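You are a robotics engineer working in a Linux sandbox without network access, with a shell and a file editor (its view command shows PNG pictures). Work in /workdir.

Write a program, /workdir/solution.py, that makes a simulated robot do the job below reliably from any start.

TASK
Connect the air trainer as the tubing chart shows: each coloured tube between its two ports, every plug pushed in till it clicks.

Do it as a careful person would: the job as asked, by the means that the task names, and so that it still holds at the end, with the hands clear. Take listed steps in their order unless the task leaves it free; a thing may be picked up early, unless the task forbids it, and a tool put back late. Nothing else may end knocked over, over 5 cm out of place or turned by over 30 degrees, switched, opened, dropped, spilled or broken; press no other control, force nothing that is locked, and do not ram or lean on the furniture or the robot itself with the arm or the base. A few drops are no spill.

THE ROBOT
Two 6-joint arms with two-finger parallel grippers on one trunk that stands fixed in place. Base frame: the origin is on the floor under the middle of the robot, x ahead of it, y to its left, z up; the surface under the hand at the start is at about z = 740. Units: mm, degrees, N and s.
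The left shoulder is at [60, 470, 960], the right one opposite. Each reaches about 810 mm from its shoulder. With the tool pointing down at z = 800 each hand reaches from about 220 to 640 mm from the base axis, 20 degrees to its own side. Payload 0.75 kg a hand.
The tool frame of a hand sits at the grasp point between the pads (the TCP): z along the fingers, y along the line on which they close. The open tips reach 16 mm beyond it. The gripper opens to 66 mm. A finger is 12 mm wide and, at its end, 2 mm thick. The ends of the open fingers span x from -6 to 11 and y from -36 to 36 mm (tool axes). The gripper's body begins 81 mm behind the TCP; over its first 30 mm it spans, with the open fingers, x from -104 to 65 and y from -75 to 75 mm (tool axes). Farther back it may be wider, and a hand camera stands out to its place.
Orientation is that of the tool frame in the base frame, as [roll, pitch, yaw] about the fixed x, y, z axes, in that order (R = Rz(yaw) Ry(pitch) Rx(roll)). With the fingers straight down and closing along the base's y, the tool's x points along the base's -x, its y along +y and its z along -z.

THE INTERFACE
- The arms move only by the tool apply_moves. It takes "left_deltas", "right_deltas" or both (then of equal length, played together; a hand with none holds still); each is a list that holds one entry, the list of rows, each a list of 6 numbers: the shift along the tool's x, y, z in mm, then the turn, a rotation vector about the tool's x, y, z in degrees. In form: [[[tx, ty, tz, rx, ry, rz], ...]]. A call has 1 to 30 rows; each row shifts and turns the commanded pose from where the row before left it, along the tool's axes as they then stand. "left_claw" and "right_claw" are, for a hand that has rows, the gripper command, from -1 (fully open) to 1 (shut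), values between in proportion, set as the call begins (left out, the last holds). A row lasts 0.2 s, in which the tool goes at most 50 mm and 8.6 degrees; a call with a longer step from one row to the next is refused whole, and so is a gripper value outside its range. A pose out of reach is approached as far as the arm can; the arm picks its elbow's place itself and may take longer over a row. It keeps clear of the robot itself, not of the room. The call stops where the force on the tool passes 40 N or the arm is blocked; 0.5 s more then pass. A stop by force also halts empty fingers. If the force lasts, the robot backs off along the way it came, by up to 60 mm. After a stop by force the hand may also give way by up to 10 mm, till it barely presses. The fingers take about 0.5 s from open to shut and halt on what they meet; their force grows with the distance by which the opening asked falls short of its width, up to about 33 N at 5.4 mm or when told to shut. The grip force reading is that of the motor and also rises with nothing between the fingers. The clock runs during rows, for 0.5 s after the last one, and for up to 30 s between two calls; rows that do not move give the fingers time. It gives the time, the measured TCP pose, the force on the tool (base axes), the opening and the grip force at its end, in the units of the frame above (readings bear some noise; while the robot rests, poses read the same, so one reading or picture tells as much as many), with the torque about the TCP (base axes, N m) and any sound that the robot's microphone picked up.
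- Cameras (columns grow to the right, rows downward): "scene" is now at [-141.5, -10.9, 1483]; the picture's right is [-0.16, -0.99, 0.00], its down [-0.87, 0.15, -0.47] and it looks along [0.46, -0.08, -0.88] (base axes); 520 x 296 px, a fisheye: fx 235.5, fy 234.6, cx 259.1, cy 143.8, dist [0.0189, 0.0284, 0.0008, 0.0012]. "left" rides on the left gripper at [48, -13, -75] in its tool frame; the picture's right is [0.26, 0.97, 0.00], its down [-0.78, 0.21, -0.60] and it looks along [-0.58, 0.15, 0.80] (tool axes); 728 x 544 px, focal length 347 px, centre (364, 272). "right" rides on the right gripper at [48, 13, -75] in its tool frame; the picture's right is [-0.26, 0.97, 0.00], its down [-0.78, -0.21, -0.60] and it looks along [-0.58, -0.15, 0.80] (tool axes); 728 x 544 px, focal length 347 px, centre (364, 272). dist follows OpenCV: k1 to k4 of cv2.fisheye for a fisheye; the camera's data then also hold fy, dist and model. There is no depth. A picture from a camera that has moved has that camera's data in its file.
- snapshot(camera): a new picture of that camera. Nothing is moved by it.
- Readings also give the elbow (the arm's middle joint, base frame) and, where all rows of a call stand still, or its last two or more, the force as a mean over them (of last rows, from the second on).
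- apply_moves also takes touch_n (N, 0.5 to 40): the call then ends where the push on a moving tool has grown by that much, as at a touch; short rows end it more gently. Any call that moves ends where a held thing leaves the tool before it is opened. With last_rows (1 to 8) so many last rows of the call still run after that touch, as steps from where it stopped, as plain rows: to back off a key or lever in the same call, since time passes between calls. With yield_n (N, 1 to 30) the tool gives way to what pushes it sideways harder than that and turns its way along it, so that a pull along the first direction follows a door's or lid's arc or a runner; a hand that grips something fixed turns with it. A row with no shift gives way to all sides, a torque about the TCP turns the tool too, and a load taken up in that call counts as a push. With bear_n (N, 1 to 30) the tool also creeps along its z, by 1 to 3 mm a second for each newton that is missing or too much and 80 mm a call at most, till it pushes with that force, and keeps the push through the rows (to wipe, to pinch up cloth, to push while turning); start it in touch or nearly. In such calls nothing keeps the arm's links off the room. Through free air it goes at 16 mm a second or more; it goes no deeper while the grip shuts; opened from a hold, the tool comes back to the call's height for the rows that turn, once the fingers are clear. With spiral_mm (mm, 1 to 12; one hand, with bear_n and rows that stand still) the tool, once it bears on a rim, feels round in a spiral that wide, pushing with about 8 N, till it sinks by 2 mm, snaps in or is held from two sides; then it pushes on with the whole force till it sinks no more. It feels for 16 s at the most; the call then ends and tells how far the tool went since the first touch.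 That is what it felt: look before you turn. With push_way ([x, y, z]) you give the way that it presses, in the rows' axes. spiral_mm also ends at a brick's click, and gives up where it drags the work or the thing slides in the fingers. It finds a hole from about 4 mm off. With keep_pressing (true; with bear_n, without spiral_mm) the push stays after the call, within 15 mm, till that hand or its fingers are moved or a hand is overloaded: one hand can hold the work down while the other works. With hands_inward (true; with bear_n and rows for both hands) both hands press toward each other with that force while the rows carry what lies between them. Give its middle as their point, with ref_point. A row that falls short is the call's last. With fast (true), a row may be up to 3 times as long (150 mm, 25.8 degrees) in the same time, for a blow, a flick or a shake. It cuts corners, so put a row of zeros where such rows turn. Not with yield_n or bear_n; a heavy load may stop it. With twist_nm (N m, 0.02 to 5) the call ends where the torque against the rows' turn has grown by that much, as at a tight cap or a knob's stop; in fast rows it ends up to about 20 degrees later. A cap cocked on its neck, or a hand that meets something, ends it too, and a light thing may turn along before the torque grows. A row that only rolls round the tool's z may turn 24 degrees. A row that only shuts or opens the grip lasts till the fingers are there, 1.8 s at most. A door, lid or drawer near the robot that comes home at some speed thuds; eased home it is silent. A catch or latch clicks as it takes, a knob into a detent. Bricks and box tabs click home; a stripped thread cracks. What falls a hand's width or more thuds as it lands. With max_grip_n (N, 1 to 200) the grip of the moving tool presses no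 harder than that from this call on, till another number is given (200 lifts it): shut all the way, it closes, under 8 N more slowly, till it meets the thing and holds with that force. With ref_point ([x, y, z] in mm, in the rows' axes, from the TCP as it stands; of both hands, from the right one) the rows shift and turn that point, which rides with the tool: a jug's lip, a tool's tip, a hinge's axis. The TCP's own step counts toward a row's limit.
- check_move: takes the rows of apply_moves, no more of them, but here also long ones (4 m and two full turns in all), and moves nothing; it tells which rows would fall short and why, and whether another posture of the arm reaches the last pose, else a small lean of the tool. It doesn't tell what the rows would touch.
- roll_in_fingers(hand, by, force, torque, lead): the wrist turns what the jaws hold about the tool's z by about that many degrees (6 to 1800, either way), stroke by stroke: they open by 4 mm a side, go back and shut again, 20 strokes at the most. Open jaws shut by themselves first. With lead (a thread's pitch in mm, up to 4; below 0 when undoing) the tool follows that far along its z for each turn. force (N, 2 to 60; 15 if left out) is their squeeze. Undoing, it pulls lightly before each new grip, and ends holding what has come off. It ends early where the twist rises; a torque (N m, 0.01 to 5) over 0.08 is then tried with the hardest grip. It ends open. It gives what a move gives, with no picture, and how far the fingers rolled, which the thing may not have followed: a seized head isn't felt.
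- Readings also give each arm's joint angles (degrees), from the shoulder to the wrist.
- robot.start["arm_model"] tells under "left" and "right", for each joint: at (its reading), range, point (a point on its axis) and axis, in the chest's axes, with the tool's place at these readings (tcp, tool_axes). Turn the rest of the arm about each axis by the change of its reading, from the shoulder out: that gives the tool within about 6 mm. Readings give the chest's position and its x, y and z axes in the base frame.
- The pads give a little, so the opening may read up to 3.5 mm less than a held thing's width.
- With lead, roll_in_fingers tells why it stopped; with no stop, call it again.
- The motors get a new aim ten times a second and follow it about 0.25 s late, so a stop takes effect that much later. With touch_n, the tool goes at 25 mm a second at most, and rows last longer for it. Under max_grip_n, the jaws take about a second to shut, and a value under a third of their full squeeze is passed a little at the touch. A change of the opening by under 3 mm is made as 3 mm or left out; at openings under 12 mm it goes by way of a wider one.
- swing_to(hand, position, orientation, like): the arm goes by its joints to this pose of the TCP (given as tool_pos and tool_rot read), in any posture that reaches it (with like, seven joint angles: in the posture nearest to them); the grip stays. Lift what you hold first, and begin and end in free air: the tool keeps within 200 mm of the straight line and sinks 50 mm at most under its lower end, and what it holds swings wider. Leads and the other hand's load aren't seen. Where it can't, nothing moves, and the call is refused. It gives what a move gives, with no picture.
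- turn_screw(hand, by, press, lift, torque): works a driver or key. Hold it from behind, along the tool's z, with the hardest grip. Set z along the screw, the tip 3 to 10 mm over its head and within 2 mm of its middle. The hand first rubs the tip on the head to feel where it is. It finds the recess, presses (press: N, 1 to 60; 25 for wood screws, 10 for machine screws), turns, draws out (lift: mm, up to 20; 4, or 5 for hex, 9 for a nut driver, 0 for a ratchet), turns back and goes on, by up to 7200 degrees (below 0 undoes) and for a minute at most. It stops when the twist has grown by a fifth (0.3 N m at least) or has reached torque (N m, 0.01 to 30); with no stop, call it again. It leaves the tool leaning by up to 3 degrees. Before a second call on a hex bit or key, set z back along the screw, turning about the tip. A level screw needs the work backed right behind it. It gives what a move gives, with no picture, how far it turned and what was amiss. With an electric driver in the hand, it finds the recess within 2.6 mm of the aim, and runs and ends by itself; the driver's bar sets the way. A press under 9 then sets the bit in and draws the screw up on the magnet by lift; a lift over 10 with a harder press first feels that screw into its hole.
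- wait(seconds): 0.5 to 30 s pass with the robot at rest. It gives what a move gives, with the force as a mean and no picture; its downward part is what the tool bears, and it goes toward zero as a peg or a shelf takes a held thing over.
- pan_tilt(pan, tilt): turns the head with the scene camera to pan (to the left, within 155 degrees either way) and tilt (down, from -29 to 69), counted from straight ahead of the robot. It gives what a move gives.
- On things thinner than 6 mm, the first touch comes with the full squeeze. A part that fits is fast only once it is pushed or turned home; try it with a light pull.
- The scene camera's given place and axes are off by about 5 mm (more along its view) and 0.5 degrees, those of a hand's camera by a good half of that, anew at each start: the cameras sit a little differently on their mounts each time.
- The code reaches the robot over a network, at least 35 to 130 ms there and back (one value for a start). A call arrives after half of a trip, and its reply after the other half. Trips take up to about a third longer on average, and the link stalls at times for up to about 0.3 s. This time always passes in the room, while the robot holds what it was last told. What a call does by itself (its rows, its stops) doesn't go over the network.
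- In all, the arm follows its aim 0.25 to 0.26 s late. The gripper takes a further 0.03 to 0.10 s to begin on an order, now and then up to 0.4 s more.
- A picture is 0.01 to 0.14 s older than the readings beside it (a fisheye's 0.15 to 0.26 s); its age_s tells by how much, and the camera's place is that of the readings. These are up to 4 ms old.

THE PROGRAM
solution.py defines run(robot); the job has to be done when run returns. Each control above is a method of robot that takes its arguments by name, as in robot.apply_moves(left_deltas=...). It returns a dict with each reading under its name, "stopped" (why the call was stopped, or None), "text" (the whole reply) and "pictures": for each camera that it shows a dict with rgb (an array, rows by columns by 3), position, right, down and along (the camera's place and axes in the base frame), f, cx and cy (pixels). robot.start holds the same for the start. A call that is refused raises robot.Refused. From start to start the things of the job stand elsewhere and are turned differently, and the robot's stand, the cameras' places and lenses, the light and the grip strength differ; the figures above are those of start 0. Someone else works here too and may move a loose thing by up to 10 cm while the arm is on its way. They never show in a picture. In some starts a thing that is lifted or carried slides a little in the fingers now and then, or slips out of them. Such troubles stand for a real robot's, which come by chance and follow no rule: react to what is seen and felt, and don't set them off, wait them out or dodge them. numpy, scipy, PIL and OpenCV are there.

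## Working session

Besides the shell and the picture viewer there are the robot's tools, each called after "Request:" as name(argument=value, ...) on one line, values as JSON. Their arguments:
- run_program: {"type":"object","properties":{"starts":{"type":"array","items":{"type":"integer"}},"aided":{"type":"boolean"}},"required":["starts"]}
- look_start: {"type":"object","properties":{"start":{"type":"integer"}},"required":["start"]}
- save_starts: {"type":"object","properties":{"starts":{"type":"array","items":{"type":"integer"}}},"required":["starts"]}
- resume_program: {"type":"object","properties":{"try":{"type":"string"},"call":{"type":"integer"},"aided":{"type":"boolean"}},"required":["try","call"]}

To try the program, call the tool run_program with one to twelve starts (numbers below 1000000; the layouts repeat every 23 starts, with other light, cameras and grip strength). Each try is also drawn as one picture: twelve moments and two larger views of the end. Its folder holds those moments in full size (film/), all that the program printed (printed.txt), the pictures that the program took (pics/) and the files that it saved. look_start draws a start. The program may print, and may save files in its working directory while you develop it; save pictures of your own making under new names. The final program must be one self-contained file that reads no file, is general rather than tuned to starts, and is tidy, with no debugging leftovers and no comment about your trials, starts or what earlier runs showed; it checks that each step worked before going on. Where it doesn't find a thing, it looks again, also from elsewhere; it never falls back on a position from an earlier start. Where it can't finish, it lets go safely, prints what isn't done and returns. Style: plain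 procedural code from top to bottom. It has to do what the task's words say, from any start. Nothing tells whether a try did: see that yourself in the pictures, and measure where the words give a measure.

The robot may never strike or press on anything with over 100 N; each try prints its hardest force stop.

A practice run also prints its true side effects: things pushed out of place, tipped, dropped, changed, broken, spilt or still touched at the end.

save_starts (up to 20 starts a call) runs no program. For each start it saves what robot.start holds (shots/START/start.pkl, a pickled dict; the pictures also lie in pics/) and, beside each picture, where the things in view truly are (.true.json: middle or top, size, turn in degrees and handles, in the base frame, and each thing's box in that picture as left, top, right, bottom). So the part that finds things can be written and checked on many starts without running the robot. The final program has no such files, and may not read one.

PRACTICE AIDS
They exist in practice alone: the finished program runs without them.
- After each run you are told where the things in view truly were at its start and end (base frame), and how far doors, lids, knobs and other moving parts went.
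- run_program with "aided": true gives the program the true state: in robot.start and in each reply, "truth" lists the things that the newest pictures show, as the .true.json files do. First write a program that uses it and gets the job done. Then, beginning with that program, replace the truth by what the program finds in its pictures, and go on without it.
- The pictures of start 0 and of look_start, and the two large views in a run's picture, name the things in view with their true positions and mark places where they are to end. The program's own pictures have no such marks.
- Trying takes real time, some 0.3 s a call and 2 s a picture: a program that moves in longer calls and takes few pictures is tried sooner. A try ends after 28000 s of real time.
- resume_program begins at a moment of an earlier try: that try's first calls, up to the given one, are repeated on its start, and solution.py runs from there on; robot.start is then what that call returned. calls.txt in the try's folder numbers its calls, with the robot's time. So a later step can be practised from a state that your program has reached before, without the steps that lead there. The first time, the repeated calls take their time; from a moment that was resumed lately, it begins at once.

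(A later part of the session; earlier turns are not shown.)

Request:
run_program(starts=[0], aided=true)

```text
start 0: the program ran to its end; ended at 64 s after 69 calls; force stops 0; side effects: none; picture: runs/010_start0/film.png
truly, at the start (base frame, mm): red link tube middle [329.0, 30.0, 743.0]; red tube plug middle [478.0, 41.0, 747.0], turned -116.0 degrees; red tube plug middle [412.0, -94.0, 747.0], turned -116.0 degrees; green link tube middle [380.0, 177.0, 743.0]; green tube plug middle [474.0, 191.0, 747.0], turned -103.0 degrees; green tube plug middle [459.0, 124.0, 747.0], turned -102.0 degrees; yellow link tube middle [259.0, -236.0, 745.0]; yellow tube plug middle [351.0, -213.0, 748.0], turned -97.0 degrees; yellow tube plug middle [344.0, -279.0, 748.0], turned -96.0 degrees; blue link tube middle [309.0, 319.0, 743.0]; blue tube plug middle [409.0, 313.0, 747.0], turned -113.0 degrees; blue tube plug middle [382.0, 251.0, 747.0], turned -113.0 degrees; orange link tube middle [326.0, -229.0, 743.0]; orange tube plug middle [405.0, -149.0, 747.0], turned -62.0 degrees; orange tube plug middle [436.0, -209.0, 747.0], turned -62.0 degrees; start valve button middle [567.0, 63.0, 830.0], slid to -0.0 (shut 0.0, open 5.0)
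truly, at the end (base frame, mm): red link tube middle [329.0, 30.0, 743.0]; red tube plug middle [478.0, 41.0, 747.0], turned -116.0 degrees; green link tube middle [382.0, 184.0, 743.0]; green tube plug middle [478.0, 224.0, 747.0], turned -87.0 degrees; green tube plug middle [459.0, 124.0, 747.0], turned -102.0 degrees; yellow link tube middle [259.0, -236.0, 745.0]; blue link tube middle [309.0, 319.0, 743.0]; orange link tube middle [326.0, -229.0, 743.0]; orange tube plug middle [405.0, -149.0, 747.0], turned -62.0 degrees; orange tube plug middle [436.0, -209.0, 747.0], turned -62.0 degrees; tubing chart middle [745.0, -167.0, 873.0], turned -89.0 degrees
truly, parts that move: start valve button slides from 0 (shut) to 5 (open) mm: -0 at the start, -0 to -0 on the way, -0 at the end
trainer [519.1  60.3 779.9] -0.17456963940712986
checkpoint cal at call 36
settle 0.8545915110051625
above 42 [([474.0, 191.0, 747.0], -13.0, 90), ([459.0, 124.0, 747.0], -12.0, 90)]
plug [456.8 122.4 747.1] [  0.6  -0.3 -12.5]
settle 0.921456802212151
above 46 [([474.0, 191.0, 747.0], -13.0, 90), ([459.0, 124.0, 747.0], -12.0, 90)]
plug [470.6 188.5 747.8] [ -0.3   1.6 -11.1]
miss [-0.6 -7.   6.8 -0.9 -0.4 -1. ] [ 2.6 -4.7 -0.8]
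miss [-0.2 -5.6  6.6 -0.7 -0.5 -0.5] [-0.6 -1.3  6.6]
miss [-0.9 -2.5  1.4 -0.3  0.  -0.2] [-2.6 -0.5  8.8]
miss [-1.2 -1.7 -1.1 -0.   0.2 -0.4] [-1.  -1.6  9. ]
down 51 [([478.0, 224.0, 747.0], 3.0, 90), ([459.0, 124.0, 747.0], -12.0, 90)]
grip 0.0 25.9
shut 53 [([478.0, 224.0, 747.0], 3.0, 90), ([459.0, 124.0, 747.0], -12.0, 90)]
grip 0.0 25.5
lifted 55 [([478.0, 224.0, 747.0], 3.0, 90), ([459.0, 124.0, 747.0], -12.0, 90)]
settle 1.4876511358982356
front 61 [([478.0, 224.0, 747.0], 3.0, 90), ([459.0, 124.0, 747.0], -12.0, 90)]
dict_keys([])
checkpoint front at call 61
settle 0.9766101348243846
front 65 [([478.0, 224.0, 747.0], 3.0, 90), ([459.0, 124.0, 747.0], -12.0, 90)]
dict_keys([])
settle 0.9021384684891104
front 68 [([478.0, 224.0, 747.0], 3.0, 90), ([459.0, 124.0, 747.0], -12.0, 90)]
dict_keys([])
```

```bash
cd /workdir; ls; ls src runs runs/010_start0 runs/010_start0/v; wc -l src/*.py; cat src/a_head.py src/b_geom.py src/c_move.py
```

```text
__pycache__
ba1.py
ba2.py
ba3.py
base0.py
build.sh
dev.py
fing.py
fr1.py
harness.py
kin1.py
lib.py
mont.py
pics
runs
shots
solution.py
src
start0
summ.sh
tmp
runs:
002_start1
004_start0
005_start0
006_start0
006_start5
006_start9
007_start0
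008_start9
009_start9
010_start0

runs/010_start0:
cal.pkl
calls.txt
film
film.png
front.pkl
pics
printed.txt
solution.py
v

runs/010_start0/v:
0042_above.pkl
0046_above.pkl
0051_down.pkl
0053_shut.pkl
0055_lifted.pkl
0061_front.pkl
0065_front.pkl
0068_front.pkl

src:
a_head.py
b_geom.py
c_move.py
d_see.py
e_survey.py
f_grasp.py
   46 src/a_head.py
  140 src/b_geom.py
  103 src/c_move.py
  386 src/d_see.py
   51 src/e_survey.py
   12 src/f_grasp.py
  738 total
"""Connect the air trainer as its tubing chart shows.

Each arm's errors are measured from the rings of the ports, the plugs are found by their colour and
outline, and each plug is carried to its port, lined up by sight and pushed in till it clicks.
Units are mm, degrees and N. A pose is a pair (position, rotation matrix) in the base frame.
"""
import itertools

import cv2
import numpy as np
from scipy import ndimage

HANDS = ("left", "right")
JOINTS = [0, 1, 3, 4, 5, 6]

# The trainer: its ports in a row from left to right, and how far left of its button each lies.
PORTS = ("AIR SUPPLY 6 bar", "AIR SUPPLY 3 bar", "START VALVE 1", "START VALVE 2", "MAIN VALVE 14",
         "MAIN VALVE 1", "MAIN VALVE 4", "MAIN VALVE 2", "CYLINDER A", "CYLINDER B")
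PORT_Y = np.array([159.0, 104.9, 24.8, -26.2, -104.2, -150.2, -196.1, -242.1, -310.0, -415.7])
PORT_HEIGHT = 40.0
RING_RADIUS = 4.1
TABLE_Z = 740.0
CHART = {"red": (0, 5), "green": (1, 2), "yellow": (3, 4), "blue": (6, 8), "orange": (7, 9)}

# A plug: its x runs from the middle of the eight-sided body towards the nipple.
PLUG_RADIUS = 7.5
BODY_END = 13.0
NIPPLE_END = 27.5
FERRULE_END = -21.5
HUES = {"red": (-14, 2, 11), "orange": (12, 22, 35), "yellow": (36, 46, 62),
        "green": (115, 138, 160), "blue": (205, 218, 235)}

# What may be wrong: the trainer's place and turn, then for each arm the zeros of its joints and the
# shifts and turns of its base and its camera. SLACK is what is left over in a single picture.
TRAINER_DOUBT = [150.0, 250.0, 2.0, 2.0]
ARM_DOUBT = [1.5, 1.2, 1.8, 3.5, 2.5, 2.0, 3.0, 3.0, 3.0, 0.4, 0.4, 0.4, 0.6, 0.6, 0.8, 0.25, 0.25, 0.25]
DOUBT = np.array(TRAINER_DOUBT + 2 * ARM_DOUBT)
SLACK = np.array([0.35, 0.35, 0.45, 0.08, 0.08, 0.08])
ERRORS_OF = {"left": slice(4, 22), "right": slice(22, 40)}

# How far each joint's aim must lead it before it slides up or down.
LEAD_UP = np.array([0.36, 0.35, 0.45, 0.2, 0.2, 0.3])
LEAD_DOWN = np.array([-0.36, -0.75, -0.5, -0.2, -0.2, -0.3])

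DEGREE = np.pi / 180
UP = np.array([0.0, 0.0, 1.0])


# ---------------------------------------------------------------- geometry

def turn(*vector):
    """The rotation matrix of a rotation vector in degrees."""
    return cv2.Rodrigues(np.array(vector, float) * DEGREE)[0]


def turn_vector(rotation):
    return cv2.Rodrigues(rotation)[0][:, 0] / DEGREE


def compose(first, second):
    return first[0] + first[1] @ second[0], first[1] @ second[1]


def invert(pose):
    return -pose[1].T @ pose[0], pose[1].T


def nudge(pose, step):
    """The pose after a shift and a turn about its own origin, both in outer axes."""
    return pose[0] + step[:3], turn(*step[3:]) @ pose[1]


def difference(pose, other):
    """The step that nudges the other pose onto this one."""
    return np.r_[pose[0] - other[0], turn_vector(pose[1] @ other[1].T)]


def place(pose, points):
    return np.asarray(points, float) @ pose[1].T + pose[0]


def square_up(matrix):
    left, _, right = np.linalg.svd(matrix)
    return left @ right


def tool_turn(heading, tilt, roll=0.0):
    """Fingers down, tilted so that they point towards the heading, then rolled about the heading."""
    return turn(0, 0, heading) @ turn(roll, 0, 0) @ turn(0, -tilt, 0) @ np.diag([-1.0, 1.0, -1.0])


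def heading_of(pose):
    return np.arctan2(pose[1][1, 0], pose[1][0, 0]) / DEGREE


def wrap(angle):
    return (angle + 180) % 360 - 180


# ---------------------------------------------------------------- the arms' geometry

def chain(arm, angles):
    """The tool's pose at these joint angles, with the axis of each joint and a point on it."""
    rotation, shift = np.eye(3), arm["chest"]
    axes, points = np.empty((6, 3)), np.empty((6, 3))
    for k in range(6):
        axis, point = arm["axes"][k], arm["points"][k]
        axes[k], points[k] = rotation @ axis, rotation @ point + shift
        rotation = rotation @ cv2.Rodrigues(axis * ((angles[k] - arm["zero"][k]) * DEGREE))[0]
        shift = points[k] - rotation @ point
    return compose((shift, rotation), arm["tool"]), axes, points


def twists(axes, points, position):
    """How a frame at this position shifts and turns for one degree about each of the axes."""
    return np.vstack([np.cross(axes, position - points).T * DEGREE, axes.T])


def solve_joints(arm, pose, angles):
    """The joint angles near the given ones that read as this pose, and how far they miss it."""
    weight = np.array([1.0, 1.0, 1.0, 3.0, 3.0, 3.0])
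    for _ in range(25):
        tool, axes, points = chain(arm, angles)
        miss = difference(pose, tool) * weight
        if np.abs(miss).max() < 0.02:
            break
        slope = twists(axes, points, tool[0]) * weight[:, None]
        step = np.linalg.solve(slope.T @ slope + 1e-3 * np.eye(6), slope.T @ miss)
        angles = angles + step * min(1.0, 20 / np.abs(step).max())
    return angles, np.abs(miss).max()


def base_error(arm, errors):
    """The transform from where the arm's base is said to be to where it is."""
    shoulder, rotation = arm["chest"] + arm["points"][1], turn(*errors[9:12])
    return shoulder + errors[6:9] - rotation @ shoulder, rotation


def true_tool(job, hand, angles):
    arm, errors = job[hand], job["errors"][ERRORS_OF[hand]]
    return compose(base_error(arm, errors), chain(arm, angles + errors[:6])[0])


def joints_for(job, hand, pose, angles):
    """The joint readings at which the tool truly has this pose, and how far they miss it."""
    arm, errors = job[hand], job["errors"][ERRORS_OF[hand]]
    found, miss = solve_joints(arm, compose(invert(base_error(arm, errors)), pose), angles + errors[:6])
    return found - errors[:6], miss


def true_camera(job, errors, view):
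    """A view's camera pose under these errors, and how it changes with each of them."""
    arm, own = job[view["hand"]], errors[ERRORS_OF[view["hand"]]]
    tool, axes, points = chain(arm, view["angles"] + own[:6])
    tool = compose(base_error(arm, own), tool)
    camera = compose(tool, nudge(arm["mount"], own[12:]))
    shift = np.eye(6, 3)
    slope = np.zeros((6, len(errors)))
    slope[:, ERRORS_OF[view["hand"]]] = np.hstack([
        twists(axes, points, camera[0]), shift, twists(np.eye(3), points[1], camera[0]),
        shift @ tool[1], np.roll(shift, 3, axis=0) @ tool[1]])
    return camera, slope


def read_tool(reply, hand):
    roll, pitch, yaw = reply[hand + "_tool_rot"]
    return np.array(reply[hand + "_tool_pos"], float), turn(0, 0, yaw) @ turn(0, pitch, 0) @ turn(roll, 0, 0)


def read_camera(picture):
    axes = np.array([picture["right"], picture["down"], picture["along"]], float).T
    return np.array(picture["position"], float), square_up(axes)


def describe_arm(start, hand):
    model = start["arm_model"][hand]
    axes = np.array(model["axis"], float)[JOINTS]
    tool = read_tool(start, hand)
    mount = compose(invert(tool), read_camera(start["pictures"][hand]))
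    zero = np.array(model["at"], float)[JOINTS]
    return {"chest": np.array(start["chest position"], float), "zero": zero,
            "axes": axes / np.linalg.norm(axes, axis=1, keepdims=True),
            "points": np.array(model["point"], float)[JOINTS], "range": np.array(model["range"], float)[JOINTS],
            "tool": (np.array(model["tcp"], float), square_up(np.array(model["tool_axes"], float).T)),
            "read_mount": mount, "mount": mount, "angles": zero, "aim": tool, "drift": np.zeros(6),
            "opening": start[hand + "_grip_width"]}


# ---------------------------------------------------------------- moving

def take_readings(job, reply):
    for hand in HANDS:
        arm = job[hand]
        rough = np.array(reply[hand + "_joint angles"], float)[JOINTS]
        arm["angles"] = solve_joints(arm, read_tool(reply, hand), rough)[0]
        arm["opening"] = reply[hand + "_grip_width"]
        arm["force"] = np.array(reply[hand + "_force"], float)
    return reply


def tool_pose(job, hand):
    return true_tool(job, hand, job[hand]["angles"])


def rows_between(start, end, stride):
    """Equal rows that take the tool along a straight line, each at most a stride long."""
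    shift, spin = end[0] - start[0], turn_vector(start[1].T @ end[1])
    count = int(np.ceil(max(np.linalg.norm(shift) / stride, np.linalg.norm(spin) / min(8.0, stride / 2), 1)))
    return [np.r_[(start[1] @ turn(*spin * k / count)).T @ shift / count, spin / count].tolist()
            for k in range(count)]


def send_aims(job, hand, aims, stride, opening=None, **options):
    """Command the tool through these poses, given as they are read. Returns the last reply."""
    arm = job[hand]
    rows = []
    for aim in aims:
        rows += rows_between(arm["aim"], aim, stride)
        arm["aim"] = aim
    if opening is not None:
        options[hand + "_claw"] = float(np.clip(1 - opening / 33, -1, 1))
    for first in range(0, len(rows), 30):
        reply = job["robot"].apply_moves(**{hand + "_deltas": [rows[first:first + 30]]}, **options)
        take_readings(job, reply)
        if reply["stopped"]:
            arm["aim"] = read_tool(reply, hand)
            arm["drift"] = np.zeros(6)
            break
    return reply


def follow_line(job, hand, start, end, angles):
    """The joint angles at short steps along a straight move, or None where the arm can't follow it."""
    step = difference(end, start)
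    count = int(np.ceil(max(np.linalg.norm(step[:3]) / 40, np.linalg.norm(step[3:]) / 10, 1)))
    low, high = job[hand]["range"].T
    track = []
    for k in range(1, count + 1):
        angles, miss = joints_for(job, hand, nudge(start, step * k / count), angles)
        if miss > 1 or np.any(angles < low + 2) or np.any(angles > high - 2):
            return None
        track.append(angles)
    return np.array(track)


def can_reach(job, hand, *poses):
    here, angles = tool_pose(job, hand), job[hand]["angles"]
    for pose in poses:
        track = follow_line(job, hand, here, pose, angles)
        if track is None:
            return False
        here, angles = pose, track[-1]
    return True


def move(job, hand, *poses, stride=40.0, opening=None, **options):
    """Take the tool through these true poses, with each joint's aim leading it by its friction."""
    arm = job[hand]
    before = arm["angles"]
    lead = solve_joints(arm, arm["aim"], before)[0] - before
    here, angles, aims = tool_pose(job, hand), before, []
    for pose in poses:
        track = follow_line(job, hand, here, pose, angles)
        if track is None:
            raise RuntimeError(f"the {hand} arm can't reach {np.round(pose[0])}")
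        last_step = track[-1] - (track[-2] if len(track) > 1 else angles)
        wanted = np.where(last_step > 0, LEAD_UP, LEAD_DOWN) + arm["drift"]
        share = np.clip(np.abs(last_step) / 0.12, 0, 1)
        lead = share * wanted + (1 - share) * np.clip(lead, 0.8 * LEAD_DOWN + arm["drift"], 0.8 * LEAD_UP + arm["drift"])
        here, angles = pose, track[-1]
        aims.append(chain(arm, angles + lead)[0])
    reply = send_aims(job, hand, aims, stride, opening, **options)
    if not reply["stopped"]:
        gain = np.where(np.abs(angles - before) < 3, 0.6, 0.0) * share
        arm["drift"] = np.clip(0.9 * arm["drift"] + gain * (angles - arm["angles"]), -0.8, 0.8)
    return reply


def settle(job, hand, pose, tolerance=1.0, tries=4, point=(0, 0, 0)):
    """Correct the tool till a point of it lies where it should. Returns the distance that is left."""
    for attempt in range(tries + 1):
        miss = np.linalg.norm(place(pose, point) - place(tool_pose(job, hand), point))
        if miss < tolerance or attempt == tries:
            return miss
        move(job, hand, pose)


def set_fingers(job, hand, opening):
    return send_aims(job, hand, [job[hand]["aim"]], 40.0, opening)
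```

```bash
cd /workdir; cat src/d_see.py src/e_survey.py src/f_grasp.py
```

```text
# ---------------------------------------------------------------- pictures

def make_view(job, hand, picture):
    arm = job[hand]
    read = compose(read_camera(picture), invert(arm["read_mount"]))
    view = {"hand": hand, "rgb": np.asarray(picture["rgb"], np.float32), "opening": arm["opening"],
            "lens": (picture["f"], np.array([picture["cx"], picture["cy"]]) - 0.5), "layers": {},
            "angles": solve_joints(arm, read, arm["angles"])[0]}
    view["grey"] = view["rgb"].mean(axis=2)
    view["camera"] = true_camera(job, job["errors"], view)[0]
    return view


def snapshot(job, hand):
    return make_view(job, hand, job["robot"].snapshot(camera=hand)["pictures"][hand])


def project(lens, camera, points):
    local = (points - camera[0]) @ camera[1]
    return local[..., :2] / np.maximum(local[..., 2:], 1.0) * lens[0] + lens[1]


def pixel_slope(lens, camera, points):
    """How the pixels of these points change as the camera is nudged: points by 2 by 6."""
    here = project(lens, camera, points)
    return np.stack([(project(lens, nudge(camera, step), points) - here) / 0.01 for step in 0.01 * np.eye(6)], -1)


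def hit_plane(view, pixels, point, normal):
    """Where the rays through these pixels meet a plane, and their depths there."""
    flat = (np.asarray(pixels, float) - view["lens"][1]) / view["lens"][0]
    rays = np.concatenate([flat, np.ones_like(flat[..., :1])], -1) @ view["camera"][1].T
    depth = (point - view["camera"][0]) @ normal / (rays @ normal + 1e-9)
    return view["camera"][0] + rays * depth[..., None], depth


def sample(image, pixels, outside=0.0):
    pixels = np.asarray(pixels, np.float32)
    return cv2.remap(image, pixels[..., 0], pixels[..., 1], cv2.INTER_LINEAR, borderValue=outside)


def outline(pixels, spacing):
    """Spots along the hull of these corners: their weights for each corner, and the outward normals."""
    hull = cv2.convexHull(pixels.astype(np.float32), returnPoints=False)[:, 0]
    weights, normals = [], []
    for first, second in zip(hull, np.roll(hull, -1)):
        along = pixels[second] - pixels[first]
        length = np.hypot(*along)
        if length > 1.5:
            count = max(1, int(length / spacing))
            block = np.zeros((count, len(pixels)))
            block[:, second] = (np.arange(count) + 0.5) / count
            block[:, first] = 1 - block[:, second]
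            weights.append(block)
            normals += [[along[1] / length, -along[0] / length]] * count
    return (np.vstack(weights), np.array(normals)) if weights else (np.zeros((0, len(pixels))), np.zeros((0, 2)))


def in_hull(corners, pixels, margin):
    hull = cv2.convexHull(corners.astype(np.float32))
    return np.array([cv2.pointPolygonTest(hull, (float(u), float(v)), True) > -margin for u, v in pixels], bool)


# ---------------------------------------------------------------- the fingers

def finger_corners(opening, side, length=28.0):
    """The corners of the end of one finger, in the tool's frame."""
    corners = []
    for back in (0.0, length):
        inner = opening / 2 + 0.09 * back
        outer = inner + 1.7 + 0.35 * back
        corners += [(-1.9 - 0.35 * back, side * inner, 15.5 - back), (8.05 + 0.28 * back, side * inner, 15.5 - back),
                    (-1.9 - 0.175 * back, side * outer, 15.5 - back), (8.05 + 0.2 * back, side * outer, 15.5 - back)]
    return np.array(corners)


def measure_mount(job, hand, views):
    """Find where the camera sits on the hand, from the edges of the open fingers."""
    given = job[hand]["read_mount"]
    doubt = np.array([2.5, 2.5, 3.5, 0.1, 0.1, 0.1])
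    found = np.zeros(6)
    for reach in (24, 24, 16, 12, 8, 6, 4, 4):
        mount = nudge(given, found)
        matrix, pull = np.diag(doubt ** -2), -found / doubt ** 2
        offsets = np.arange(-reach, reach + 0.1, 0.25)
        for view, side in itertools.product(views, (1, -1)):
            image = cv2.GaussianBlur(view["grey"] if reach < 6 else 100 * np.log(view["grey"] + 25), (0, 0), 1.0)
            corners = finger_corners(view["opening"], side)
            weights, normals = outline(project(view["lens"], mount, corners), 4.0)
            real = weights[:, :4].any(axis=1)
            points, normals = weights[real] @ corners, normals[real]
            across = sample(image, project(view["lens"], mount, points)[:, None] + normals[:, None] * offsets[:, None])
            rise = across[:, 8:] - across[:, :-8]
            miss = offsets[4:-4][rise.argmax(axis=1)]
            weight = (rise.max(axis=1) > 15) / (1 + (4 * miss / reach) ** 2)
            slope = np.einsum("ni,nij->nj", normals, pixel_slope(view["lens"], mount, points))
            matrix += slope.T @ (slope * weight[:, None])
            pull += slope.T @ (weight * miss)
        found += np.linalg.solve(matrix, pull)
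    job[hand]["mount"] = nudge(given, found)


# ---------------------------------------------------------------- the ports, and the arms' errors

def trainer_pose(errors):
    """The trainer's frame: on the line of the ports, level with the button, with x into the ports."""
    return np.array([520.0, 150.0, TABLE_Z + PORT_HEIGHT]) + errors[:3], turn(0, 0, errors[3])


def port_points(errors):
    return place(trainer_pose(errors), np.outer(PORT_Y, [0, 1, 0]))


def ring_match(image, radius):
    """How much each pixel looks like the middle of a thin bright ring in a dark collar."""
    steps = np.arange(-int(1.8 * radius), int(1.8 * radius) + 1)
    distance = np.hypot(*np.meshgrid(steps, steps)) / radius
    collar = (distance < 1.75).astype(np.float32)
    ring = np.exp(-0.5 * ((distance - 1) / 0.14) ** 2)
    ring = (ring - np.average(ring, weights=collar)) * collar
    total, squares = cv2.filter2D(image, -1, collar), cv2.filter2D(image ** 2, -1, collar)
    spread = np.maximum(squares - total ** 2 / collar.sum(), 0) + 4 * collar.sum()
    return cv2.filter2D(image, -1, ring / np.linalg.norm(ring)) / np.sqrt(spread)


def find_rings(view, pose, half_width, half_height, scales, least=0.72):
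    """The pixels of the rings that show in a rectangle on the y-z plane of this pose."""
    grain = 0.4
    across, up = np.arange(-half_width, half_width, grain), np.arange(-half_height, half_height, grain)
    grid = np.stack(np.broadcast_arrays(0.0, across[None], up[:, None]), -1)
    flat = sample(view["grey"], project(view["lens"], view["camera"], place(pose, grid)))
    match = np.max([ring_match(flat, scale * RING_RADIUS / grain) for scale in scales], axis=0)
    peaks = (match == ndimage.maximum_filter(match, 25)) & (match > least)
    pixels = []
    for row, column in np.argwhere(peaks[1:-1, 1:-1]):
        near = match[row:row + 3, column:column + 3]
        fine = [0.5 * (a - c) / min(a - 2 * b + c, -1e-6) for a, b, c in (near[1], near[:, 1])]
        spot = grid[row + 1, column + 1] + grain * np.r_[0, fine]
        pixels.append(project(view["lens"], view["camera"], place(pose, spot)))
    return np.array(pixels).reshape(-1, 2)


def predict_rings(job, errors, view, ports):
    """The pixels of these ports' rings, how they change with the errors, and their own scatter."""
    camera, camera_slope = true_camera(job, errors, view)
    points = port_points(errors)[ports]
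    by_camera = pixel_slope(view["lens"], camera, points)
    slope = by_camera @ camera_slope
    slope[..., :3] = -by_camera[..., :3]
    slope[..., 3] = -np.einsum("nij,nj->ni", by_camera[..., :3], np.cross(UP, points - trainer_pose(errors)[0])) * DEGREE
    slack = by_camera.reshape(-1, 6) * SLACK
    scatter = slack @ slack.T + 0.3 ** 2 * np.eye(len(slack))
    return project(view["lens"], camera, points), slope.reshape(len(slack), -1), scatter


def fit_errors(job, sightings, errors, rounds):
    """The errors that best explain the rings seen, their covariance and the misfit that is left."""
    for _ in range(rounds):
        matrix, pull, misfit = np.diag(DOUBT ** -2), -errors / DOUBT ** 2, np.sum((errors / DOUBT) ** 2)
        for sighting in sightings:
            pixels, slope, scatter = predict_rings(job, errors, sighting, sighting["ports"])
            miss = (sighting["pixels"] - pixels).ravel()
            weight = np.linalg.inv(scatter)
            size = miss @ weight @ miss
            if rounds == 1:
                weight /= max(1.0, size / (3 * len(miss)))
            matrix += slope.T @ weight @ slope
            pull += slope.T @ weight @ miss
            misfit += size
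        errors = errors + np.linalg.solve(matrix, pull)
    return errors, np.linalg.inv(matrix), misfit


def make_sighting(view, ports, pixels):
    return {"hand": view["hand"], "angles": view["angles"], "lens": view["lens"],
            "ports": np.array(ports), "pixels": np.array(pixels)}


def name_rings(job, view, pixels):
    """The longest match of the rings, taken from left to right, with the spacing of the ports."""
    trainer = trainer_pose(job["errors"])
    spots = (hit_plane(view, pixels, trainer[0], trainer[1][:, 0])[0] - trainer[0]) @ trainer[1]
    order = np.argsort(-spots[:, 1])
    pixels, spots = pixels[order], spots[order]
    matches = set()
    for rings in itertools.combinations(range(len(pixels)), 3):
        ends = spots[list(rings)]
        line = np.polyfit(ends[:, 1], ends[:, 2], 1)
        on_line = np.abs(np.polyval(line, spots[:, 1]) - spots[:, 2]) < 2
        if not on_line[list(rings)].all():
            continue
        for ports in itertools.combinations(range(len(PORTS)), 3):
            along = PORT_Y[list(ports)]
            gain, offset, bend = np.linalg.solve(np.c_[ends[:, 1], np.ones(3), -ends[:, 1] * along], along)
            if 0.6 < gain < 1.6 and abs(bend) < 1e-3:
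                gaps = np.abs(((gain * spots[:, 1] + offset) / (1 + bend * spots[:, 1]))[:, None] - PORT_Y)
                good = np.flatnonzero(on_line & (gaps.min(axis=1) < 1.5))
                matches.add((tuple(good), tuple(gaps.argmin(axis=1)[good])))
    for rings, ports in sorted(matches, key=lambda match: -len(match[0]))[:6]:
        if len(rings) >= 5:
            sighting = make_sighting(view, ports, pixels[list(rings)])
            sightings = job["sightings"] + [sighting]
            errors, spread, misfit = fit_errors(job, sightings, job["errors"], 6)
            if misfit < 40 + 5 * sum(len(each["ports"]) for each in sightings):
                job.update(errors=errors, spread=spread, sightings=sightings)
                return True
    return False


def find_trainer(job, view):
    """Look for the whole row of ports in a view, knowing only roughly where it stands."""
    middle, rotation = trainer_pose(job["errors"])
    window = np.array([middle[0], view["camera"][0][1], middle[2]]), rotation
    pixels = find_rings(view, window, 400, 90, (0.72, 0.85, 1.0, 1.17, 1.37), 0.62)
    return 5 <= len(pixels) <= 16 and name_rings(job, view, pixels)


def follow_rings(job, view):
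    """Find the rings of the free ports near where they are expected and refine the errors by them."""
    trainer, points = trainer_pose(job["errors"]), port_points(job["errors"])
    expected, slope, scatter = predict_rings(job, job["errors"], view, np.arange(len(PORTS)))
    scatter = scatter + slope @ job["spread"] @ slope.T
    found = {}
    for port, point in enumerate(points):
        ray = point - view["camera"][0]
        inside = np.all((expected[port] > 8) & (expected[port] < np.array(view["grey"].shape[::-1]) - 8))
        if inside and port not in job["filled"] and ray @ trainer[1][:, 0] > 0.45 * np.linalg.norm(ray):
            pixels = find_rings(view, (point, trainer[1]), 22, 22, (1.0,), 0.76)
            if len(pixels) == 1:
                found[port] = pixels[0]
    while found:
        ports = list(found)
        rows = np.ravel([(2 * port, 2 * port + 1) for port in ports])
        weight = np.linalg.inv(scatter[np.ix_(rows, rows)])
        surprise = weight @ (np.array(list(found.values())) - expected[ports]).ravel() / np.sqrt(np.diag(weight))
        if np.abs(surprise).max() < 6:
            job["sightings"].append(make_sighting(view, ports, list(found.values())))
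            for _ in range(2):
                job["errors"], job["spread"], _ = fit_errors(job, job["sightings"], job["errors"], 1)
            view["camera"] = true_camera(job, job["errors"], view)[0]
            break
        del found[ports[np.abs(surprise).argmax() // 2]]
    view["rings"] = found


def look(job, hand):
    view = snapshot(job, hand)
    follow_rings(job, view)
    return view


# ---------------------------------------------------------------- the plugs

def octagons(*sections):
    """The corners of eight-sided sections of a plug, each given as (x, radius across the flats)."""
    angles = (22.5 + 45 * np.arange(8)) * DEGREE
    return np.vstack([np.c_[np.full(8, x), np.cos(angles), np.sin(angles)] * [1, 1.082 * radius, 1.082 * radius]
                      for x, radius in sections])


BODY = octagons((-BODY_END, 6.5), (1 - BODY_END, PLUG_RADIUS), (BODY_END - 1, PLUG_RADIUS), (BODY_END, 6.5))
FERRULE = octagons((-BODY_END, 4.6), (FERRULE_END, 3.2), (FERRULE_END - 8, 3.0))
NIPPLE = octagons((BODY_END, 3.0), (NIPPLE_END, 3.0))


def colour_layers(view, colour):
    """Where a view shows this colour, and how strongly."""
    if "hsv" not in view:
        view["hsv"] = cv2.cvtColor(cv2.GaussianBlur(view["rgb"], (0, 0), 0.8) / 255, cv2.COLOR_RGB2HSV)
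    if colour not in view["layers"]:
        low, middle, high = HUES[colour]
        hue, saturation, value = cv2.split(view["hsv"])
        mask = ((hue - low) % 360 <= high - low) & (saturation > 0.36) & (value > 0.12)
        strength = view["rgb"] @ np.cos((middle - np.array([0, 120, 240])) * DEGREE).astype(np.float32)
        view["layers"][colour] = mask.astype(np.float32), strength
    return view["layers"][colour]


def colour_edges(view, colour, pixels, normals, reach):
    """How far outwards from each pixel the colour ends; NaN where it doesn't end within reach."""
    offsets = np.arange(-reach - 3.5, reach + 3.6, 0.5)
    lines = pixels[:, None] + normals[:, None] * offsets[:, None]
    mask, strength = (sample(layer, lines, np.nan) for layer in colour_layers(view, colour))
    ends = (mask[:, 7:-8] >= 0.5) & (mask[:, 8:-7] < 0.5)
    nearest = np.where(ends, np.abs(offsets[7:-8]), np.inf).argmin(axis=1) + 7
    near = np.take_along_axis(strength, nearest[:, None] + np.arange(-7, 8), axis=1)
    inner, outer = near[:, :4].mean(axis=1), near[:, -3:].mean(axis=1)
    share = np.clip((near[:, 2:-2] - outer[:, None]) / np.maximum(inner - outer, 1)[:, None], -0.2, 1.2)
    edge = offsets[nearest - 5] - 0.25 + 0.5 * share.sum(axis=1)
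    return np.where(ends.any(axis=1) & (inner - outer > 10), edge, np.nan)


def visible_outline(job, view, plug, held):
    """The points of a plug's outline that neither its metal ends nor the fingers hide, with normals."""
    lens, camera, mount = view["lens"], view["camera"], job[view["hand"]]["mount"]
    weights, normals = outline(project(lens, camera, place(plug, BODY)), 2.5)
    points = weights @ BODY
    pixels = project(lens, camera, place(plug, points))
    hidden = np.any((pixels < 5) | (pixels > np.array(view["grey"].shape[::-1]) - 5), axis=1)
    ahead = (camera[0] - plug[0]) @ plug[1][:, 0]
    if abs(ahead) > BODY_END:
        hidden |= in_hull(project(lens, camera, place(plug, NIPPLE if ahead > 0 else FERRULE)), pixels, 1.0)
    for side in [np.sign(mount[0][1])] if held else (1, -1):
        hidden |= in_hull(project(lens, mount, finger_corners(view["opening"], side, 60.0)), pixels, 2.0)
    return points[~hidden], normals[~hidden], 1 - hidden.mean() if len(hidden) else 0.0


def fit_plug(job, view, colour, guess, doubt, reaches=(8, 6, 4, 3, 3), held=False):
    """Fit a plug's outline to a view; doubt is in the plug's own axes.

    Returns its pose, the share of its visible outline that matches, and the share that is visible."""
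    found, doubt = np.zeros(6), np.array(doubt, float)
    for reach in reaches:
        plug = compose(guess, (found[:3], turn(*found[3:])))
        points, normals, visible = visible_outline(job, view, plug, held)
        if len(points) < 8:
            return plug, 0.0, visible
        camera = compose(invert(guess), view["camera"])
        pixels = project(view["lens"], view["camera"], place(plug, points))
        miss = np.nan_to_num(colour_edges(view, colour, pixels, normals, reach), nan=1e3)
        moved = [project(view["lens"], camera, place((step[:3], turn(*step[3:])), points))
                 for step in found + 0.01 * np.eye(6)]
        slope = np.einsum("ni,jni->nj", normals, (np.array(moved) - pixels) / 0.01)
        weight = (miss < 100) / (1 + (3.5 * miss / reach) ** 2) * (3 / reach) ** 2
        found += np.linalg.solve(slope.T @ (slope * weight[:, None]) + np.diag(doubt ** -2),
                                 slope.T @ (weight * miss) - found / doubt ** 2)
    return compose(guess, (found[:3], turn(*found[3:]))), np.mean(np.abs(miss) < 1.3), visible


def overlap(view, mask, plug):
    """The share of a plug's silhouette that a mask covers."""
    corners = project(view["lens"], view["camera"], place(plug, BODY))
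    hull = cv2.convexHull(np.round(corners).astype(np.int32))
    left, top, width, height = cv2.boundingRect(hull)
    if max(width, height) > 400:
        return 0.0
    shape = cv2.fillConvexPoly(np.zeros((height, width), np.uint8), hull - (left, top), 1)
    pixels = np.argwhere(shape)[:, ::-1] + (left, top)
    return sample(mask, pixels[None, ::1 + len(pixels) // 2000]).mean()


def tube_behind(view, colour, plug):
    """How much of the stretch just behind a plug's ferrule shows the tube's colour."""
    grid = np.stack(np.broadcast_arrays(FERRULE_END - np.arange(2.0, 12.0)[:, None], np.arange(-3.0, 3.1)[None], 0.0), -1)
    pixels = project(view["lens"], view["camera"], place(plug, grid))
    return sample(colour_layers(view, colour)[0], pixels).max(axis=1).mean()


def table_height(job):
    return trainer_pose(job["errors"])[0][2] - PORT_HEIGHT


def find_plugs(job, view, colour):
    """The loose plugs of one colour in a view, each as (pose, how well it is seen)."""
    mask = colour_layers(view, colour)[0]
    level = UP * (table_height(job) + PLUG_RADIUS)
    trainer, ports = trainer_pose(job["errors"]), port_points(job["errors"])
    thickness = cv2.distanceTransform(mask.astype(np.uint8), cv2.DIST_L2, 5)
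    pixels = np.argwhere(thickness > 3)[:, ::-1]
    depth = hit_plane(view, pixels, level, UP)[1]
    thick = pixels[(depth > 0) & (thickness[pixels[:, 1], pixels[:, 0]] * depth > 0.62 * PLUG_RADIUS * view["lens"][0])]
    cores = np.zeros(mask.shape, np.uint8)
    cores[thick[:, 1], thick[:, 0]] = 1
    plugs = []
    for pixel in cv2.connectedComponentsWithStats(cores)[3][1:]:
        middle, depth = hit_plane(view, pixel, level, UP)
        local = (middle - trainer[0]) @ trainer[1]
        behind_ports = local[0] > 25 and PORT_Y[-1] - 130 < local[1] < PORT_Y[0] + 50
        if behind_ports or local[0] > 150 or np.linalg.norm(middle - view["camera"][0]) > 480:
            continue
        seated = [ports[port] - trainer[1][:, 0] * BODY_END for port in CHART[colour] if port in job["filled"]]
        if any(np.linalg.norm(project(view["lens"], view["camera"], point) - pixel)
               < 9 * view["lens"][0] / np.linalg.norm(point - view["camera"][0]) for point in seated):
            continue
        guesses = [(middle, turn(0, 0, heading)) for heading in range(0, 180, 15)]
        guess = max(guesses, key=lambda pose: overlap(view, mask, pose))
        plug = fit_plug(job, view, colour, guess, (6, 6, 3, 5, 6, 20))[0]
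        back = plug[0], plug[1] @ turn(0, 0, 180)
        behind = [tube_behind(view, colour, pose) for pose in (plug, back)]
        plug, match, visible = fit_plug(job, view, colour, (plug, back)[int(behind[1] > behind[0])],
                                        (6, 6, 3, 5, 6, 20), (3, 3))
        if match > 0.55 and visible > 0.4 and overlap(view, mask, plug) > 0.55:
            plugs.append((plug, match * visible * (0.3 + abs(behind[0] - behind[1]))))
    return plugs


# ---------------------------------------------------------------- getting to know the place

def side_of(hand):
    return 1 if hand == "left" else -1


def park(job, hand, opening=None):
    """Take a hand up and out of the other one's way."""
    here = tool_pose(job, hand)
    rest = np.array([400.0, 430.0 * side_of(hand), 1000.0]), tool_turn(0, 0)
    move(job, hand, (np.r_[here[0][:2], max(here[0][2], 900.0)], here[1]), rest, opening=opening)


def get_bearings(job):
    """Measure the cameras' mounts, find the trainer and learn the errors of both arms."""
    for hand in HANDS:
        park(job, hand)
    for hand in HANDS:
        side = side_of(hand)
        views = [make_view(job, hand, job["robot"].start["pictures"][hand])]
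        for y in (380, 220):
            move(job, hand, (np.array([350.0, side * y, 900.0]), tool_turn(0, -5)))
            views.append(snapshot(job, hand))
        measure_mount(job, hand, views)
        for x, y, z, tilt, heading in ((330, 130, 880, 45, 0), (380, 90, 860, 45, 0), (300, 60, 900, 50, -10),
                                       (350, 200, 880, 45, -15), (400, 150, 880, 40, -10)):
            move(job, hand, (np.array([x, 30 + side * y, z], float), tool_turn(side * heading, tilt)), opening=0)
            if find_trainer(job, snapshot(job, hand)):
                break
        else:
            raise RuntimeError("the trainer's ports aren't in sight")
        ports = port_points(job["errors"])[::side]
        inner = 40.0 * side
        for share, back, up, tilt, heading in ((0.0, 130, 70, 30, 0), (0.0, 90, 140, 5, -20), (0.4, 70, 40, 25, 10),
                                               (0.7, 150, 130, 10, 15), (0.8, 190, 60, 35, -15)):
            y = inner + share * (ports[0][1] - inner)
            pose = np.array([ports[0][0] - back, y, ports[0][2] + up]), tool_turn(side * heading, tilt)
            while not can_reach(job, hand, pose):
                pose[0][:2] += -20, 10 * side
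            move(job, hand, pose, opening=66)
            look(job, hand)
        park(job, hand)


def new_job(robot):
    job = {"robot": robot, "errors": np.zeros(len(DOUBT)), "spread": np.diag(DOUBT ** 2), "sightings": [], "filled": {}}
    for hand in HANDS:
        job[hand] = describe_arm(robot.start, hand)
    return job


# ---------------------------------------------------------------- holding a plug

def grip_for(tilt):
    """Where a plug taken off the table at this tilt lies in the tool's frame."""
    depth = 15.5 - (6.0 - 5.5 * np.sin(tilt * DEGREE)) / np.cos(tilt * DEGREE)
    return np.array([2.5, 0.0, depth]), tool_turn(0, tilt).T


def shifted(pose, x=0.0, y=0.0, z=0.0):
    return pose[0] + np.array([x, y, z]), pose[1]
```

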